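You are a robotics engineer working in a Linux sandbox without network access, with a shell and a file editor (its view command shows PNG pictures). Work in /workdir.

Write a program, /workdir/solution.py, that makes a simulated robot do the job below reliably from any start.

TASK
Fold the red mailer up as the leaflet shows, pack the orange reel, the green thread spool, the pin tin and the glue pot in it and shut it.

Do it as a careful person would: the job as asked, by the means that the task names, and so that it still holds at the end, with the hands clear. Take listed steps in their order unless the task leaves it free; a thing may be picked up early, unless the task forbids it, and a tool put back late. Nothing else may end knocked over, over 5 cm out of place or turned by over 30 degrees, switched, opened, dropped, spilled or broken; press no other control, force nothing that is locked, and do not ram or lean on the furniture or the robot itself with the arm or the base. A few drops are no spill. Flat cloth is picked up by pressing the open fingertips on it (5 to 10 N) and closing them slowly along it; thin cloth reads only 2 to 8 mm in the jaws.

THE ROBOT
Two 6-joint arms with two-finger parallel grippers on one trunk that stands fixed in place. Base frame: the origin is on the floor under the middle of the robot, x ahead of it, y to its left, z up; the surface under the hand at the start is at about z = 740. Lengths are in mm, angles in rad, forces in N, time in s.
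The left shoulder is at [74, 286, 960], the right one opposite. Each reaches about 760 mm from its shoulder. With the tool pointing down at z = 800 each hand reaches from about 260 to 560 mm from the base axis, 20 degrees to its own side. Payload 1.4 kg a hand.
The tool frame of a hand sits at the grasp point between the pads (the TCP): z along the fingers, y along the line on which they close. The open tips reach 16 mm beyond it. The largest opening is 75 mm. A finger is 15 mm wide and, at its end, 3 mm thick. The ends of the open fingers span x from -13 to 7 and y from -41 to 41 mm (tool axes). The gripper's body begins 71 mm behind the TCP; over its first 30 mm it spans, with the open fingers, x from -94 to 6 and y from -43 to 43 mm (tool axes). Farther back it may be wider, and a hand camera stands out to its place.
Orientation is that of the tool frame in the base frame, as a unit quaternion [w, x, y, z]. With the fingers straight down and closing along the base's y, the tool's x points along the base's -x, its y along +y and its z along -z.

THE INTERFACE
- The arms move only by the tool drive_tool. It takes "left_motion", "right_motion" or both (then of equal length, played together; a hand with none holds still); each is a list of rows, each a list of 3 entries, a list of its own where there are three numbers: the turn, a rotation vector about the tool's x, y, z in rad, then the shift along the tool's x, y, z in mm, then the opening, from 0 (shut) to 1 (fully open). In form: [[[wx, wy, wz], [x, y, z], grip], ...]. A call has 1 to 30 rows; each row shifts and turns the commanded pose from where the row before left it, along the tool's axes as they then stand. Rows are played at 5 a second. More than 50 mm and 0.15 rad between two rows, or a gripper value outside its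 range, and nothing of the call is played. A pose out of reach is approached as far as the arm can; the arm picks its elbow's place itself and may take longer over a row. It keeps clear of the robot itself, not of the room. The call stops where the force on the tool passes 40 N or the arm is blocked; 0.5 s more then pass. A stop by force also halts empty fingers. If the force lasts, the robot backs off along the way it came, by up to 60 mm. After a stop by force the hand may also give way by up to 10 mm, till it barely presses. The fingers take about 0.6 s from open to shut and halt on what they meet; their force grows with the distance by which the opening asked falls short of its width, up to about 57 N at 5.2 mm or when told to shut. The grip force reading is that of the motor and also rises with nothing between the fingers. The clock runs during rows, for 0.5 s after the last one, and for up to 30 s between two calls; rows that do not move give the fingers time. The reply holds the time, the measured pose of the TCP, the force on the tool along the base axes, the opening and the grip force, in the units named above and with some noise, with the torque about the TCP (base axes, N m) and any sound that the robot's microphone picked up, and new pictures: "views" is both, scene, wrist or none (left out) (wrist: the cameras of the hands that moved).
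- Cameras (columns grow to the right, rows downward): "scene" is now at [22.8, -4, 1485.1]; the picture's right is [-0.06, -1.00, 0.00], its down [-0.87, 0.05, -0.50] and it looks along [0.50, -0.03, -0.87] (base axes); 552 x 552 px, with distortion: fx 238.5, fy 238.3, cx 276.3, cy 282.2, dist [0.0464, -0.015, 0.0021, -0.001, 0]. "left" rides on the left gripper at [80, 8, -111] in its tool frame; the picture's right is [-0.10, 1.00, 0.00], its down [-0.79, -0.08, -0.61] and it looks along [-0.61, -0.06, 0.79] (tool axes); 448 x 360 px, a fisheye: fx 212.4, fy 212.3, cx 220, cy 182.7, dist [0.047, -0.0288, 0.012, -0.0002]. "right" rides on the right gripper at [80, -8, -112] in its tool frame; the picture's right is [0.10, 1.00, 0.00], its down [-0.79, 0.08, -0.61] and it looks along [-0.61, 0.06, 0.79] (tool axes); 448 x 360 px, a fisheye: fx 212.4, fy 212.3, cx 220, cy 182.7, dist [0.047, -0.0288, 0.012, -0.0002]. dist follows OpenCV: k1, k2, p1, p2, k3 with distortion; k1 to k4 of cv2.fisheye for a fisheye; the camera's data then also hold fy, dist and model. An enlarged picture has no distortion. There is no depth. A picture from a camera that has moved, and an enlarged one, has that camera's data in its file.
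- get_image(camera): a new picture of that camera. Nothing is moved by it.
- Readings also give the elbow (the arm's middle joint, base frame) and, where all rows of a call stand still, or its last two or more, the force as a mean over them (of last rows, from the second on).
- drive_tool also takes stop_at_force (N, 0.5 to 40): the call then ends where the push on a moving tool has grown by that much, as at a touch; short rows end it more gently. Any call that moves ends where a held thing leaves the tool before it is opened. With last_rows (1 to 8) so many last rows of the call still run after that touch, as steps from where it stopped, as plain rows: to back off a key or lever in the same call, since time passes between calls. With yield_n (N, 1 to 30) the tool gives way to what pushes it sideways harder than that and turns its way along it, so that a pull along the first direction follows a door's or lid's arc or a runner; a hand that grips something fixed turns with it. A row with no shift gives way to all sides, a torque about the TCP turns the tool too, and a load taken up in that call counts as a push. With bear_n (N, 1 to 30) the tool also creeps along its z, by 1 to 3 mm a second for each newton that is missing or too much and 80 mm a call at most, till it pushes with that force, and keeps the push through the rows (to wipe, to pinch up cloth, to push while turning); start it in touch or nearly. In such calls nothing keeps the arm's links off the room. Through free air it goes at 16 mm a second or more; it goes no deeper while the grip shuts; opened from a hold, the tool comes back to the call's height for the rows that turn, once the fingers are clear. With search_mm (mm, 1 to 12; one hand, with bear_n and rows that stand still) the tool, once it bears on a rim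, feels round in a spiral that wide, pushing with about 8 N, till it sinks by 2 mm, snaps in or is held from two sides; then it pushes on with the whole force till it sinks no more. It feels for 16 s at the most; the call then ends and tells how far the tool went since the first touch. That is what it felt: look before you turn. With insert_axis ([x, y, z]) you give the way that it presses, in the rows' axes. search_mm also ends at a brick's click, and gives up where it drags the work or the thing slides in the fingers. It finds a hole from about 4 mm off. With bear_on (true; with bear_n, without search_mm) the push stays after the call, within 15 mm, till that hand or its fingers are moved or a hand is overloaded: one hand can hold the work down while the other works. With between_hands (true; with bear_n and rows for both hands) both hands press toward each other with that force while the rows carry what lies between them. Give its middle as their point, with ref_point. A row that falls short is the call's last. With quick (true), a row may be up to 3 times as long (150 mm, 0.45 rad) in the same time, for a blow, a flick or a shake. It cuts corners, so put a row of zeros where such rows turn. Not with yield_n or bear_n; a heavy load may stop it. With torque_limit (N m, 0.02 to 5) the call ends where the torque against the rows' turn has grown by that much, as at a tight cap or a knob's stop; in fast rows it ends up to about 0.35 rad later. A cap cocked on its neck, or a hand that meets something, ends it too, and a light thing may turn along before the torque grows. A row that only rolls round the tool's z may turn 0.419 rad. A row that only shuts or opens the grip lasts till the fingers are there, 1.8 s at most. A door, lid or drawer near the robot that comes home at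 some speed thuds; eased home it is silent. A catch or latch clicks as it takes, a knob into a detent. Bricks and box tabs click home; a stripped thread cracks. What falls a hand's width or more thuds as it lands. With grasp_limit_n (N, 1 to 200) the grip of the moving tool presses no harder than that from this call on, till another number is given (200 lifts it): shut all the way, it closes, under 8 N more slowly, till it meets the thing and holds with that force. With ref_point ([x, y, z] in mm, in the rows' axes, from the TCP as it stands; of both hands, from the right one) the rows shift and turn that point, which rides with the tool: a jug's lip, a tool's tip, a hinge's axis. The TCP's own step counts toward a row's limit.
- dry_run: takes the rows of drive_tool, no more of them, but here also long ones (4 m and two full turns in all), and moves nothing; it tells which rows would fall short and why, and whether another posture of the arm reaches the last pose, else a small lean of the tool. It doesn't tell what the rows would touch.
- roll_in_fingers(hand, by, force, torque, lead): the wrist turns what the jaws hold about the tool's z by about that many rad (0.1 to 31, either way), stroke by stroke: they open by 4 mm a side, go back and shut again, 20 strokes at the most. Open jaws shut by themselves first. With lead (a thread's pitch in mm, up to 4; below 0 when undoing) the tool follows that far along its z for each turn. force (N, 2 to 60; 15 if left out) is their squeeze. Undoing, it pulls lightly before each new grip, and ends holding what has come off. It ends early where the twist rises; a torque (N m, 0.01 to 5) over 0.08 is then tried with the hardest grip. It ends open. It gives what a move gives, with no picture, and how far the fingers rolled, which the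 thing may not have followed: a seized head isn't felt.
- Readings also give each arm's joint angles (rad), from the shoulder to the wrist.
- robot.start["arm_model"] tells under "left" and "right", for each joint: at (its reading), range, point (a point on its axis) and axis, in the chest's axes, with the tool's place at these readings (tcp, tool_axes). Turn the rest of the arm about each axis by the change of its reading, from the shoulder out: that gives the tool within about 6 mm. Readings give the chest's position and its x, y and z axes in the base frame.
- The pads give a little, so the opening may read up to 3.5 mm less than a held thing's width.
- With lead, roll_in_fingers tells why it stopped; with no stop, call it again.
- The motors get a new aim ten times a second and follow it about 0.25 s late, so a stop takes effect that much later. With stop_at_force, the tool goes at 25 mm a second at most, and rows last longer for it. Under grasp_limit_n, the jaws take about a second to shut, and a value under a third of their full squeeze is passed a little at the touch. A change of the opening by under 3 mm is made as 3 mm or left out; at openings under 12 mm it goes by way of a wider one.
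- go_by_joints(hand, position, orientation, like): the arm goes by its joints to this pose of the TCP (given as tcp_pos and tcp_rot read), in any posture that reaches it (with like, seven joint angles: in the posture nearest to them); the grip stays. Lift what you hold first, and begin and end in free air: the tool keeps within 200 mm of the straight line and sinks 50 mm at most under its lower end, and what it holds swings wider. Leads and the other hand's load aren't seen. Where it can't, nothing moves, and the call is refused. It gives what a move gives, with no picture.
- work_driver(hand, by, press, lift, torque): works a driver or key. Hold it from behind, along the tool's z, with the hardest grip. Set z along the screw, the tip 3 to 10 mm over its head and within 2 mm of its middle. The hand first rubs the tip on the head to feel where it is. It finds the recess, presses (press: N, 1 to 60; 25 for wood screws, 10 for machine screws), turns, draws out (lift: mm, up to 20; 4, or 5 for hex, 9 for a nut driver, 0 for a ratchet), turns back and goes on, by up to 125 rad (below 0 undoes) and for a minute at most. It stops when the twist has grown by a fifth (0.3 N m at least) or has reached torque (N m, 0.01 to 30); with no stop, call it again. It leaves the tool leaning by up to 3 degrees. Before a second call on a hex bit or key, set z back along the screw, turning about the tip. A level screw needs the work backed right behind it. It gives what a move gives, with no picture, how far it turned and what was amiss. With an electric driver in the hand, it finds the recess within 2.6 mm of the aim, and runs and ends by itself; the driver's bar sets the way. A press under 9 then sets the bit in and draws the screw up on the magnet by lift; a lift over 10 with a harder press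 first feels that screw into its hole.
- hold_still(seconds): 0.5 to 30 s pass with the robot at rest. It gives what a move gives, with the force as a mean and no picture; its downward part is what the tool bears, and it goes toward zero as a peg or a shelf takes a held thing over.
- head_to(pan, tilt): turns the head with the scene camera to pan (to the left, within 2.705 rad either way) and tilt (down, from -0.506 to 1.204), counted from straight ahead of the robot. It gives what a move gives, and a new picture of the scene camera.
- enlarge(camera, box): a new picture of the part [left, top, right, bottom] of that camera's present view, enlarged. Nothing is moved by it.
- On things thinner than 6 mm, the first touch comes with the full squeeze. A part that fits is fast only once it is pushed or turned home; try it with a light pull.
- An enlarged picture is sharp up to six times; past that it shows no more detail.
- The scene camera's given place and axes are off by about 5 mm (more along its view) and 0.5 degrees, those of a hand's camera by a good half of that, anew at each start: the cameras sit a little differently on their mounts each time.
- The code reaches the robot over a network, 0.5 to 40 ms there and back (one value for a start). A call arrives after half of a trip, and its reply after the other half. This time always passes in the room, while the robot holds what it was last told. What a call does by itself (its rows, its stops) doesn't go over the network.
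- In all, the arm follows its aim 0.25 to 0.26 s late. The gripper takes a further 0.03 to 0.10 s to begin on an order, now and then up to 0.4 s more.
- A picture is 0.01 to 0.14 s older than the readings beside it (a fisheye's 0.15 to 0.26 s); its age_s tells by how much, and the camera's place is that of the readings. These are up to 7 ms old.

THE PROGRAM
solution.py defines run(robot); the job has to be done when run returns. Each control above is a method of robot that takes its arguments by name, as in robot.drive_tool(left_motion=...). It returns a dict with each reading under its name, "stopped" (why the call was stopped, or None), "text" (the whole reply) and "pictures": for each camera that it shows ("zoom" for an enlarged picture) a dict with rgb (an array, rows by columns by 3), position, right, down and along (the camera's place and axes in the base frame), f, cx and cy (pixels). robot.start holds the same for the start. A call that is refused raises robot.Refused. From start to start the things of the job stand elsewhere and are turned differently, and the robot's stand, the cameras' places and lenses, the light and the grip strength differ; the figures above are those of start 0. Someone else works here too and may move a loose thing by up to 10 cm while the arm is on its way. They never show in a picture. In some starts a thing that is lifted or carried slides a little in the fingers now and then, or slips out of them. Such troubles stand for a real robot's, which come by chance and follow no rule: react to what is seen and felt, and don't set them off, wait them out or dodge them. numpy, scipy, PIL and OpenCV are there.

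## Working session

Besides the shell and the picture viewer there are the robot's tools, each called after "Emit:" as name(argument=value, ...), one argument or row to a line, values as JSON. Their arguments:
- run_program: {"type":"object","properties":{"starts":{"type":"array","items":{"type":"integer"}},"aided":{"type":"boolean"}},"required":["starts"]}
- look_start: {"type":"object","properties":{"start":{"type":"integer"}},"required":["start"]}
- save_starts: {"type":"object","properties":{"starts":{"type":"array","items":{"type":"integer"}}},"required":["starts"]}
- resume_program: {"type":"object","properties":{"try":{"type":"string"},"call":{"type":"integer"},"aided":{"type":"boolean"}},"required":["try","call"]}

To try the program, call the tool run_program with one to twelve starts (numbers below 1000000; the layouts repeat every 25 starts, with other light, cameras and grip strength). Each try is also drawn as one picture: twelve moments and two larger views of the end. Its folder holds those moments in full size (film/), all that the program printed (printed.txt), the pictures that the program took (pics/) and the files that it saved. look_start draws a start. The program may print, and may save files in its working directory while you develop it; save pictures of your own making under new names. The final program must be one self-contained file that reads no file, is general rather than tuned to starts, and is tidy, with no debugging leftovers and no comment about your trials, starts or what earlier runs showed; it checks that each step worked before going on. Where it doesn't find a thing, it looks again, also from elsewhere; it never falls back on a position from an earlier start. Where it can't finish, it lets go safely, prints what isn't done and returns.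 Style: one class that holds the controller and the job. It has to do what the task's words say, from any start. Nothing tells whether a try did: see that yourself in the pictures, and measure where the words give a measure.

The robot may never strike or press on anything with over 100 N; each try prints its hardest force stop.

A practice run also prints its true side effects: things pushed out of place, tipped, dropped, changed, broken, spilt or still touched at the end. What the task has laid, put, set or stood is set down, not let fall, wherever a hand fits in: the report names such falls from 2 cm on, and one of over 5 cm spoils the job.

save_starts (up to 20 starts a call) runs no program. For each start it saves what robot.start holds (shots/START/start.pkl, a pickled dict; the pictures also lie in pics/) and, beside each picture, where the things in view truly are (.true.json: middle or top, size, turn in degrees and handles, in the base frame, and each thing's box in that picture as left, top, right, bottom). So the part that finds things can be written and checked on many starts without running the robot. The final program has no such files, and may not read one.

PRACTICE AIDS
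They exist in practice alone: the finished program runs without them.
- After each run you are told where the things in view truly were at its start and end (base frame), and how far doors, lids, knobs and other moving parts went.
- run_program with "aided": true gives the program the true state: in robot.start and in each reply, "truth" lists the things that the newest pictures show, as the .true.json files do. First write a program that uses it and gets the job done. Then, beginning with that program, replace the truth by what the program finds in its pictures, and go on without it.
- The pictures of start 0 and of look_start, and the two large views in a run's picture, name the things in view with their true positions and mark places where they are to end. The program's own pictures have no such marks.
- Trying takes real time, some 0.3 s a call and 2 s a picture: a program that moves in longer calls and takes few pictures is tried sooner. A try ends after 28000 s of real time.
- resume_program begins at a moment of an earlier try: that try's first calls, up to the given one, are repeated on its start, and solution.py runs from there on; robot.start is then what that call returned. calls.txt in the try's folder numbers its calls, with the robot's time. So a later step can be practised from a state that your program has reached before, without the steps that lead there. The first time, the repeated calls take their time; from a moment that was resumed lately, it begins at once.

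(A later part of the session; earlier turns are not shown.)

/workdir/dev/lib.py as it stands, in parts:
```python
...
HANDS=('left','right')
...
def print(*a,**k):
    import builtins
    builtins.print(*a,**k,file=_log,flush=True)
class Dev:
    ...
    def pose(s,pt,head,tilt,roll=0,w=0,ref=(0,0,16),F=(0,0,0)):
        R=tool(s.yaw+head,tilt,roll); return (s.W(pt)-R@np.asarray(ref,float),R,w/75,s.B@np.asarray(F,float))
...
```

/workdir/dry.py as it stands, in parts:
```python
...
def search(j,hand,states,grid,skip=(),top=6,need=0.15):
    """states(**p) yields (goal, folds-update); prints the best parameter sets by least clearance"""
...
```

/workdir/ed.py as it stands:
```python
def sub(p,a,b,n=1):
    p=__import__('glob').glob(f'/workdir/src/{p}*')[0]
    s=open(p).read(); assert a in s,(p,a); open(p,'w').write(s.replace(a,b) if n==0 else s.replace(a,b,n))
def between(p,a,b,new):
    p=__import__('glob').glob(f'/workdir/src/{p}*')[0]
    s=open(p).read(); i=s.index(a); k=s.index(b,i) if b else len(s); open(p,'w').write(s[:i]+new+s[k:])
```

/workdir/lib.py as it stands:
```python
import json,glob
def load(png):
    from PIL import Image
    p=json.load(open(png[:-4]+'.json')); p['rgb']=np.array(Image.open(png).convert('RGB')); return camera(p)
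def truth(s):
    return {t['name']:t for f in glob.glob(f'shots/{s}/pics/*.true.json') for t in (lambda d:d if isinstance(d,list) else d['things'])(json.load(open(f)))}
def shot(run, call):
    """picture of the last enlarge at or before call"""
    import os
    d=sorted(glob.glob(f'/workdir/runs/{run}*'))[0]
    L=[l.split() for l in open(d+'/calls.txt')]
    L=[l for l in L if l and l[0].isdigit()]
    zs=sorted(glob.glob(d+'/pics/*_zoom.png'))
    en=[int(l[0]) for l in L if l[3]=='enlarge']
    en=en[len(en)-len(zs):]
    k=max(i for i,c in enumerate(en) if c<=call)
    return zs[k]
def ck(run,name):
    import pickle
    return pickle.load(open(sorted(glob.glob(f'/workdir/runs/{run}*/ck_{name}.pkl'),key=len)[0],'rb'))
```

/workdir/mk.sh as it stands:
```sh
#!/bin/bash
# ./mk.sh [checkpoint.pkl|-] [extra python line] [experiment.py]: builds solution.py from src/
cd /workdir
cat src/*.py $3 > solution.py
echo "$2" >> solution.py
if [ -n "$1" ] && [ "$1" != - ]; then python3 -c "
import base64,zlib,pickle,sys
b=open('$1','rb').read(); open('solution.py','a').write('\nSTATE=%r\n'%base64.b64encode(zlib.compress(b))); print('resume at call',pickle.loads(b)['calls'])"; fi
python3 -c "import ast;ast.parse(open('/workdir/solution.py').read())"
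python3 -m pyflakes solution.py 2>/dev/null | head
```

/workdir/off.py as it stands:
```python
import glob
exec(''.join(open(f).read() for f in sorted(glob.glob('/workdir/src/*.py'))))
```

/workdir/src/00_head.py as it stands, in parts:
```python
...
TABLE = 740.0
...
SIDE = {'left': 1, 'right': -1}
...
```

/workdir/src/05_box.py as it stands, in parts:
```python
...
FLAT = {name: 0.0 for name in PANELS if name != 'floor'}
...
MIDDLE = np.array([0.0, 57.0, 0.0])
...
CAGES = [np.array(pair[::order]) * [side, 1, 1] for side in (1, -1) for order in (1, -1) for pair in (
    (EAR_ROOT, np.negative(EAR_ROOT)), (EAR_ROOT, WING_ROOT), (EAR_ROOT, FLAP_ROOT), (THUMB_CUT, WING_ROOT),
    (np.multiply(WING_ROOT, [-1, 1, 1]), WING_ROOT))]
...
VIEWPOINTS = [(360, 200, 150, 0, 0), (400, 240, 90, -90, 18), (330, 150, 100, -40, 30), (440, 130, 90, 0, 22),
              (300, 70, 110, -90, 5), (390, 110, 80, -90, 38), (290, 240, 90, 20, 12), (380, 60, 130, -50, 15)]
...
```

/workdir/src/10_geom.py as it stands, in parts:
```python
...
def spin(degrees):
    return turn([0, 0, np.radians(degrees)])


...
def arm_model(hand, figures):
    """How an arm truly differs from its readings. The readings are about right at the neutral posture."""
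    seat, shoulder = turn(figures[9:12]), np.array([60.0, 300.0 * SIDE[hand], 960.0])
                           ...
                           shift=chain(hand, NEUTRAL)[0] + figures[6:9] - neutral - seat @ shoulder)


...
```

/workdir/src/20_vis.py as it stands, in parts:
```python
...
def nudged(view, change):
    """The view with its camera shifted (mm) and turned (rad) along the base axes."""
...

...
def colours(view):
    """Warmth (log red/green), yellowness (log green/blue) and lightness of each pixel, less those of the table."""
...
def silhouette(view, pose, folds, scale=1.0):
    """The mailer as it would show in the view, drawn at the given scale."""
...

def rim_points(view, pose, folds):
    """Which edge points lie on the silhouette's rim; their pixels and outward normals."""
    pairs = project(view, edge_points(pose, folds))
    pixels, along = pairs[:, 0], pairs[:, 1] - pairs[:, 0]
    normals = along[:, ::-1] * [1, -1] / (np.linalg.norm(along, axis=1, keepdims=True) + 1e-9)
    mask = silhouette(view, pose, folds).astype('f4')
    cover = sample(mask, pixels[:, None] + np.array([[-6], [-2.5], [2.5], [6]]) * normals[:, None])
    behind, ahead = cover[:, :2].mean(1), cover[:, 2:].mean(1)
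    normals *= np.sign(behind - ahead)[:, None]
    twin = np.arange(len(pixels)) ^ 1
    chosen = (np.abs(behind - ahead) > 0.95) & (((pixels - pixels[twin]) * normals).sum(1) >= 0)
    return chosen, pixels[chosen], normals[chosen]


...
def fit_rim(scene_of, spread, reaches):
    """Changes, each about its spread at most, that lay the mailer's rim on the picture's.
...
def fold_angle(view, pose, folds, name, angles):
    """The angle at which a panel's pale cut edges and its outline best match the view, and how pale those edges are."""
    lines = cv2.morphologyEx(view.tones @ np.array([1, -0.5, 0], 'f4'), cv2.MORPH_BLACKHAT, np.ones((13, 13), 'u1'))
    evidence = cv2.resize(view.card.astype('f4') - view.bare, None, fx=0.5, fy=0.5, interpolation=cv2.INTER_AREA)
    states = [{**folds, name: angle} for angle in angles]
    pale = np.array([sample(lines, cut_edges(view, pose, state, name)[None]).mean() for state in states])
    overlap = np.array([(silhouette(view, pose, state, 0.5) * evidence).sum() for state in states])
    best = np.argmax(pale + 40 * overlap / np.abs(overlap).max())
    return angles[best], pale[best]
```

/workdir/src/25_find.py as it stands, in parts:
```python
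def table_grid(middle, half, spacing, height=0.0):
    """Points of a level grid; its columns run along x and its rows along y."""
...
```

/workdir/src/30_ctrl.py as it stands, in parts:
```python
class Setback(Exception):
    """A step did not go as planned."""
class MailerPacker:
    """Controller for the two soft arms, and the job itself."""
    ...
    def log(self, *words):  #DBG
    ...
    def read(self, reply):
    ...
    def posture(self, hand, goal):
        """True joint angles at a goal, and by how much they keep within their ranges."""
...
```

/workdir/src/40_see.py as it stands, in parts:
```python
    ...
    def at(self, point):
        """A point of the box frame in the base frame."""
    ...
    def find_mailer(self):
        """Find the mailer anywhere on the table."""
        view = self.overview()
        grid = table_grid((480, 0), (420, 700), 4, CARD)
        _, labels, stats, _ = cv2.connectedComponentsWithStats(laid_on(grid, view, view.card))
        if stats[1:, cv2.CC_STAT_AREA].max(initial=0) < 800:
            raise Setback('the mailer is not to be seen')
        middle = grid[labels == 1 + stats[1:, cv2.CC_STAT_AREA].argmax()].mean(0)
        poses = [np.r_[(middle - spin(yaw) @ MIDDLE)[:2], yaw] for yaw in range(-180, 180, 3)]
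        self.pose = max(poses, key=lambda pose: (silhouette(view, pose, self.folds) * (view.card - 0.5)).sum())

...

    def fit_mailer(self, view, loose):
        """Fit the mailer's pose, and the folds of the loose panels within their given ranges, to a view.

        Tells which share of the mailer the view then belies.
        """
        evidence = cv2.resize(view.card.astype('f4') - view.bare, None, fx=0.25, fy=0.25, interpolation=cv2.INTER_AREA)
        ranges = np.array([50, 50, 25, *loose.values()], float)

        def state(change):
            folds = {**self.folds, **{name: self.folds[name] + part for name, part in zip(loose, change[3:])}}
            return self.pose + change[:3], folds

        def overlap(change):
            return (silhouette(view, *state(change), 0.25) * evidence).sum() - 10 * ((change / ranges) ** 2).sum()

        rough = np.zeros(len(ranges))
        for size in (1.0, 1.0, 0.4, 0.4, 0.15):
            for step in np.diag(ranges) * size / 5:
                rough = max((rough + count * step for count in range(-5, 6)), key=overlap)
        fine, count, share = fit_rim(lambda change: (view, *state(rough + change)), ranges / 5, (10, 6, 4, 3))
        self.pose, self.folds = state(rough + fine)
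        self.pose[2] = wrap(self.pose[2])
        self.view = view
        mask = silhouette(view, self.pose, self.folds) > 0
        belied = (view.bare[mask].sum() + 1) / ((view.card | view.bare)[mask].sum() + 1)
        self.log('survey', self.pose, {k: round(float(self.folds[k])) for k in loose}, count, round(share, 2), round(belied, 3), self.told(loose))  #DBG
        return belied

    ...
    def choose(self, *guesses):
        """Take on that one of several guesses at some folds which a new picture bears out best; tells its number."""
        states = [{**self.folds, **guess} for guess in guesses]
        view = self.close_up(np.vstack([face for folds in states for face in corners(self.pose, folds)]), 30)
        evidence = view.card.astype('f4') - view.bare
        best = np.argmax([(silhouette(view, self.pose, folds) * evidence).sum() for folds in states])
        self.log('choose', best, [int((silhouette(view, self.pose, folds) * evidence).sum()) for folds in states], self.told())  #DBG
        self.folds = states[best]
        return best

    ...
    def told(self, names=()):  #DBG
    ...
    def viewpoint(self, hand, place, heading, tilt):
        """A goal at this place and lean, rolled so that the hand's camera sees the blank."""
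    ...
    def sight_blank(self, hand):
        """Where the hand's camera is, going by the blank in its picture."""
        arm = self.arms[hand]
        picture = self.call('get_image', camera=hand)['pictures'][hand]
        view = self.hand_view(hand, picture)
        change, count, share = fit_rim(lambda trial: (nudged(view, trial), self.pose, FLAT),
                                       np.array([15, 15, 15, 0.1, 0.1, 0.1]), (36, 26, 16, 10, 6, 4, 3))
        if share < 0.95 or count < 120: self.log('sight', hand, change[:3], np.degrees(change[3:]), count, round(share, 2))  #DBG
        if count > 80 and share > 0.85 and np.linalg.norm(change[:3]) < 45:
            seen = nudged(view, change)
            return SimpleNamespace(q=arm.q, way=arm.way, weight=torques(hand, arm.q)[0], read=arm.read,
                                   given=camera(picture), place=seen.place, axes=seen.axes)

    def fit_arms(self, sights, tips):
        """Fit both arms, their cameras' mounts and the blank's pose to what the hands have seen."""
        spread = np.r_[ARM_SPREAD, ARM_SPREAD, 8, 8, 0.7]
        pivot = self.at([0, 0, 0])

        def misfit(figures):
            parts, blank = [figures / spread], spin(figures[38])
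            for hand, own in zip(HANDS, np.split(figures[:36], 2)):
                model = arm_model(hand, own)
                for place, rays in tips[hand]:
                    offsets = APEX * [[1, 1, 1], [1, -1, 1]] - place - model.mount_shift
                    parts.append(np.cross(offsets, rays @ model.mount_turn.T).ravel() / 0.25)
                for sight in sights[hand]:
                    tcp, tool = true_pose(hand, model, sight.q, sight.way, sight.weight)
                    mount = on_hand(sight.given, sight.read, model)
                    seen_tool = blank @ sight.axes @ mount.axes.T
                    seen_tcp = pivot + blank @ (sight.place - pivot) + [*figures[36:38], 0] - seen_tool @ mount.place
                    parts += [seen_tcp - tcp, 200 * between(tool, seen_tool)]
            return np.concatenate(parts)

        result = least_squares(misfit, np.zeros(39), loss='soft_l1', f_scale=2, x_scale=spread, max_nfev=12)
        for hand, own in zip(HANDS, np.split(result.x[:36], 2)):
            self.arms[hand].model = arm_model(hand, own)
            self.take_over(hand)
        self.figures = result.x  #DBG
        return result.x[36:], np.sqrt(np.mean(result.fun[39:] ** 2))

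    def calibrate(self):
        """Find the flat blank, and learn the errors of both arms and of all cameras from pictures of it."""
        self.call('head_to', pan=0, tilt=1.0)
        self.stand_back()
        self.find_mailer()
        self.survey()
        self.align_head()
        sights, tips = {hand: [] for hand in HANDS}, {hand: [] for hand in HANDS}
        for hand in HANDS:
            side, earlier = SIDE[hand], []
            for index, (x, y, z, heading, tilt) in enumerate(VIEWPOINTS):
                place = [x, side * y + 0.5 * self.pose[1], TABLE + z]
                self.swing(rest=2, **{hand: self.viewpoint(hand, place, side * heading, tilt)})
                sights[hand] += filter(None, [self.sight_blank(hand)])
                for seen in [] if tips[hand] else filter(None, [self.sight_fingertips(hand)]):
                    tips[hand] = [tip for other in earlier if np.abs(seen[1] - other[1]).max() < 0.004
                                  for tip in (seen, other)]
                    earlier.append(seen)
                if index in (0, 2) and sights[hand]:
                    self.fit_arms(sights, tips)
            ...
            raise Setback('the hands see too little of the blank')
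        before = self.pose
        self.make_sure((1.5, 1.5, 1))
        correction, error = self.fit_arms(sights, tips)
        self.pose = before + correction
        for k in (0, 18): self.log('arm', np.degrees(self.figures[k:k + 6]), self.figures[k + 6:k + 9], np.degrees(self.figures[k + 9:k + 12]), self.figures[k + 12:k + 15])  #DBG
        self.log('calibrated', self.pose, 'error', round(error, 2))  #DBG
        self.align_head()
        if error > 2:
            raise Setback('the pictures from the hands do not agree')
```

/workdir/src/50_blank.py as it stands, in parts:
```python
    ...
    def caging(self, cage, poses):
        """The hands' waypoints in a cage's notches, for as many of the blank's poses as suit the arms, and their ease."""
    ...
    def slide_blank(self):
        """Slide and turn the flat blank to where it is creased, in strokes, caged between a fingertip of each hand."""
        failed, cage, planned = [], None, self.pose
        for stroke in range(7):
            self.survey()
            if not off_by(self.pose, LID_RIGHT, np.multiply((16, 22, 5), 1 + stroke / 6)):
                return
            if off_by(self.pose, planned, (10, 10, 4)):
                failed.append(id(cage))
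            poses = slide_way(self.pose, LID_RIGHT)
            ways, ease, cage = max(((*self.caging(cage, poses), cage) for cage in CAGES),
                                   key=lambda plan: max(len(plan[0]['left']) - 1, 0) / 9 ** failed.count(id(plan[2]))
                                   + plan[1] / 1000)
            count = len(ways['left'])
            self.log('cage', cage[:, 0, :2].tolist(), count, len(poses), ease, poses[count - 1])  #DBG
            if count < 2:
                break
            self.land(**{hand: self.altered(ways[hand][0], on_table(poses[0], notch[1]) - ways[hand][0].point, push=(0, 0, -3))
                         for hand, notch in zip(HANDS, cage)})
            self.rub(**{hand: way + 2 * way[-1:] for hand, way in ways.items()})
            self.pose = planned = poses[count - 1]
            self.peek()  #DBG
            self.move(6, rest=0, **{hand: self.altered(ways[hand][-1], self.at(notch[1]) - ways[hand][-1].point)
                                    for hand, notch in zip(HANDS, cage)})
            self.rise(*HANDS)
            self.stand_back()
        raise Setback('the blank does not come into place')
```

```bash
cd /workdir && cat > /tmp/e1.py <<'EOF'
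exec(open('/workdir/ed.py').read())
between('40', "        poses = [np.r_[(middle - spin(yaw) @ MIDDLE)[:2], yaw] for yaw in range(-180, 180, 3)]", "    def fit_mailer", '''        poses = [np.r_[(place - spin(yaw) @ MIDDLE)[:2], yaw] for yaw in range(-180, 180, 8)
                 for place in table_grid(middle[:2], (50, 50), 24).reshape(-1, 3)]
        self.pose = max(poses, key=partial(agreement(view, 0.5), folds=self.folds))

    def align_head(self):
        """Correct the head camera so that its last picture shows the flat blank where it is known to lie."""
        change, count, share = fit_rim(lambda trial: (nudged(self.view, trial), self.pose, FLAT),
                                       np.array([8, 8, 8, 0.01, 0.01, 0.01]), (20, 10, 6, 4, 3))
        self.log('head', change[:3], np.degrees(change[3:]), count, round(share, 2))  #DBG
        if count < 120 or share < 0.85:
            raise Setback('the blank does not show clearly from the head')
        self.head_error = self.head_error + change

''')
sub('40', "        evidence = cv2.resize(view.card.astype('f4') - view.bare, None, fx=0.25, fy=0.25, interpolation=cv2.INTER_AREA)\n        ranges = np.array([50, 50, 25, *loose.values()], float)", "        ranges, agrees = np.array([50, 50, 25, *loose.values()], float), agreement(view, 0.25)")
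sub('40', "return (silhouette(view, *state(change), 0.25) * evidence).sum() - 10", "return agrees(*state(change)) - 10")
sub('40', """        evidence = view.card.astype('f4') - view.bare
        best = np.argmax([(silhouette(view, self.pose, folds) * evidence).sum() for folds in states])
        self.log('choose', best, [int((silhouette(view, self.pose, folds) * evidence).sum()) for folds in states], self.told())  #DBG
""", """        best = np.argmax([agreement(view, 1)(self.pose, folds) for folds in states])
        self.log('choose', best, [int(agreement(view, 1)(self.pose, folds)) for folds in states], self.told())  #DBG
""")
sub('20', "def rim_points(view, pose, folds):", '''def agreement(view, scale):
    """A function of a pose and folds: how much more card than bare table the mailer's silhouette covers."""
    evidence = cv2.resize(view.card.astype('f4') - view.bare, None, fx=scale, fy=scale, interpolation=cv2.INTER_AREA)
    return lambda pose, folds: (silhouette(view, pose, folds, scale) * evidence).sum()


def rim_points(view, pose, folds):''')
sub('20', "    evidence = cv2.resize(view.card.astype('f4') - view.bare, None, fx=0.5, fy=0.5, interpolation=cv2.INTER_AREA)\n    states = [{**folds, name: angle} for angle in angles]", "    states, agrees = [{**folds, name: angle} for angle in angles], agreement(view, 0.5)")
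sub('20', "overlap = np.array([(silhouette(view, pose, state, 0.5) * evidence).sum() for state in states])", "overlap = np.array([agrees(pose, state) for state in states])")
between('40', "        change, count, share = fit_rim(lambda trial: (nudged(view, trial), self.pose, FLAT),\n                                       np.array([15", "            seen = nudged(view, change)", '''        fits = [fit_rim(lambda trial: (nudged(view, trial), self.pose, FLAT), np.repeat([15, 0.1], 3), reaches)
                for reaches in ((36, 26, 16, 10, 6, 4, 3), (12, 8, 5, 3))]
        change, count, share = max(fits, key=lambda fit: fit[1] * fit[2])
        if share < 0.95 or count < 120: self.log('sight', hand, change[:3], np.degrees(change[3:]), count, round(share, 2))  #DBG
        if count > 70 and share > 0.92 and np.linalg.norm(change[:3]) < 45:
''')
sub('40', "np.sqrt(np.mean(result.fun[39:] ** 2))", "np.percentile(np.abs(result.fun[39:]), 85)")
sub('40', "            side, earlier = SIDE[hand], []\n", "            side, earlier = SIDE[hand], []\n            toward = min(share * side * self.at(MIDDLE)[1] for share in (0.4, 0.8))\n")
sub('40', "place = [x, side * y + 0.5 * self.pose[1], TABLE + z]", "place = [x, side * (y + toward), TABLE + z]")
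sub('40', "        if error > 2:", "        if error > 2.5:")
sub('50', "failed, cage, planned = [], None, self.pose", "failed, used, planned = [], None, self.pose")
sub('50', "failed.append(id(cage))", "failed.append(used)")
between('50', "            ways, ease, cage = max(", "            count = len(ways['left'])", '''            plans = [self.caging(cage, poses) for cage in CAGES]
            used = np.argmax([max(len(ways['left']) - 1, 0) / 9 ** failed.count(number) + ease / 1000
                              for number, (ways, ease) in enumerate(plans)])
            cage, (ways, ease) = CAGES[used], plans[used]
''')
EOF
python3 /tmp/e1.py; ./mk.sh; cat > /tmp/g.py <<'EOF'
exec(open('/workdir/off.py').read()); exec(open('/workdir/lib.py').read())
import time,re,os
os.chdir('/tmp')
for d in sorted(glob.glob('/workdir/runs/079*')+glob.glob('/workdir/runs/080*')):
    png=sorted(glob.glob(d+'/pics/*scene.png'))[2]
    j=MailerPacker.__new__(MailerPacker); j.folds=dict(FLAT); j.overview=lambda:colours(load(png))
    j.arms={h:SimpleNamespace(model=arm_model(h,np.zeros(18))) for h in HANDS}
    t=time.time(); j.find_mailer(); t=time.time()-t
    tr=re.search(r'true (.*?) t0',open(d+'/log.txt').read())[1]
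    m=[]
    for hand in HANDS:
        side=SIDE[hand]; toward=min(share*side*j.at(MIDDLE)[1] for share in (0.4,0.8))
        m.append([round(j.posture(hand,j.viewpoint(hand,[x,side*(y+toward),TABLE+z],side*h,tl))[1],2) for x,y,z,h,tl in VIEWPOINTS])
    print(d[-3:],j.pose,tr,round(t,1),np.min(m,1)*10)
EOF
python3 /tmp/g.py
```

```text
101 [ 472.9 -216.4  -36. ] [479.0, -229.0] -32.0 1.9 [2.5 2. ]
102 [466.7 -37.8  76. ] [475.0, -39.0] 80.0 1.9 [3.7 3.6]
105 [424.8  31.1 -84. ] [426.0, 31.0] -86.0 1.9 [2.  2.5]
106 [412.2  38.2 -92. ] [417.0, 49.0] -95.0 1.6 [2.5 3.1]
109 [414.6  50.3 -92. ] [422.0, 54.0] -94.0 1.4 [2.  3.1]
111 [ 388.1 -142.8  -84. ] [396.0, -145.0] -81.0 1.4 [3.6 2. ]
114 [378.8 -66.2 -84. ] [386.0, -66.0] -84.0 1.4 [3.7 3.1]
116 [ 394.6   71.8 -108. ] [407.0, 78.0] -111.0 1.4 [2.5 3.1]
117 [ 443.1 -173.2  -92. ] [452.0, -166.0] -95.0 1.4 [2.5 2. ]
118 [ 502.4 -159.1   68. ] [498.0, -161.0] 66.0 1.4 [3.1 2. ]
121 [ 388.1    1.2 -124. ] [395.0, 3.0] -121.0 1.4 [3.6 3.1]
123 [ 435.6 -148.7  -68. ] [438.0, -148.0] -71.0 1.4 [2.5 2. ]
103 [ 477. -125.  100.] [475.0, -125.0] 100.0 2.1 [3.7 2. ]
104 [415.4 -55.3 -76. ] [422.0, -47.0] -74.0 2.1 [3.1 2. ]
107 [ 490.2 -100.8  -92. ] [485.0, -96.0] -94.0 1.8 [2. 2.]
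108 [428.9  97.6 -92. ] [436.0, 107.0] -90.0 1.7 [2.  2.5]
110 [478.6  41.5 156. ] [476.0, 43.0] 158.0 1.7 [2.5 3.1]
112 [366.3 -68.5 116. ] [373.0, -74.0] 115.0 1.7 [2.6 2.5]
113 [ 336.6  -34.  -108. ] [337.0, -34.0] -105.0 2.0 [3.8 3.2]
114 [378.8 -65.9 -84. ] [386.0, -66.0] -84.0 1.7 [3.7 3.1]
115 [430.5  49.5 -92. ] [435.0, 49.0] -92.0 1.4 [2.  2.5]
119 [476.6 -78.4 148. ] [475.0, -85.0] 148.0 1.9 [3.1 2. ]
120 [506.1  43.5 148. ] [521.0, 46.0] 146.0 1.5 [2.5 2.5]
122 [ 465.9 -130.4 -132. ] [473.0, -121.0] -131.0 1.8 [2.5 2. ]
```

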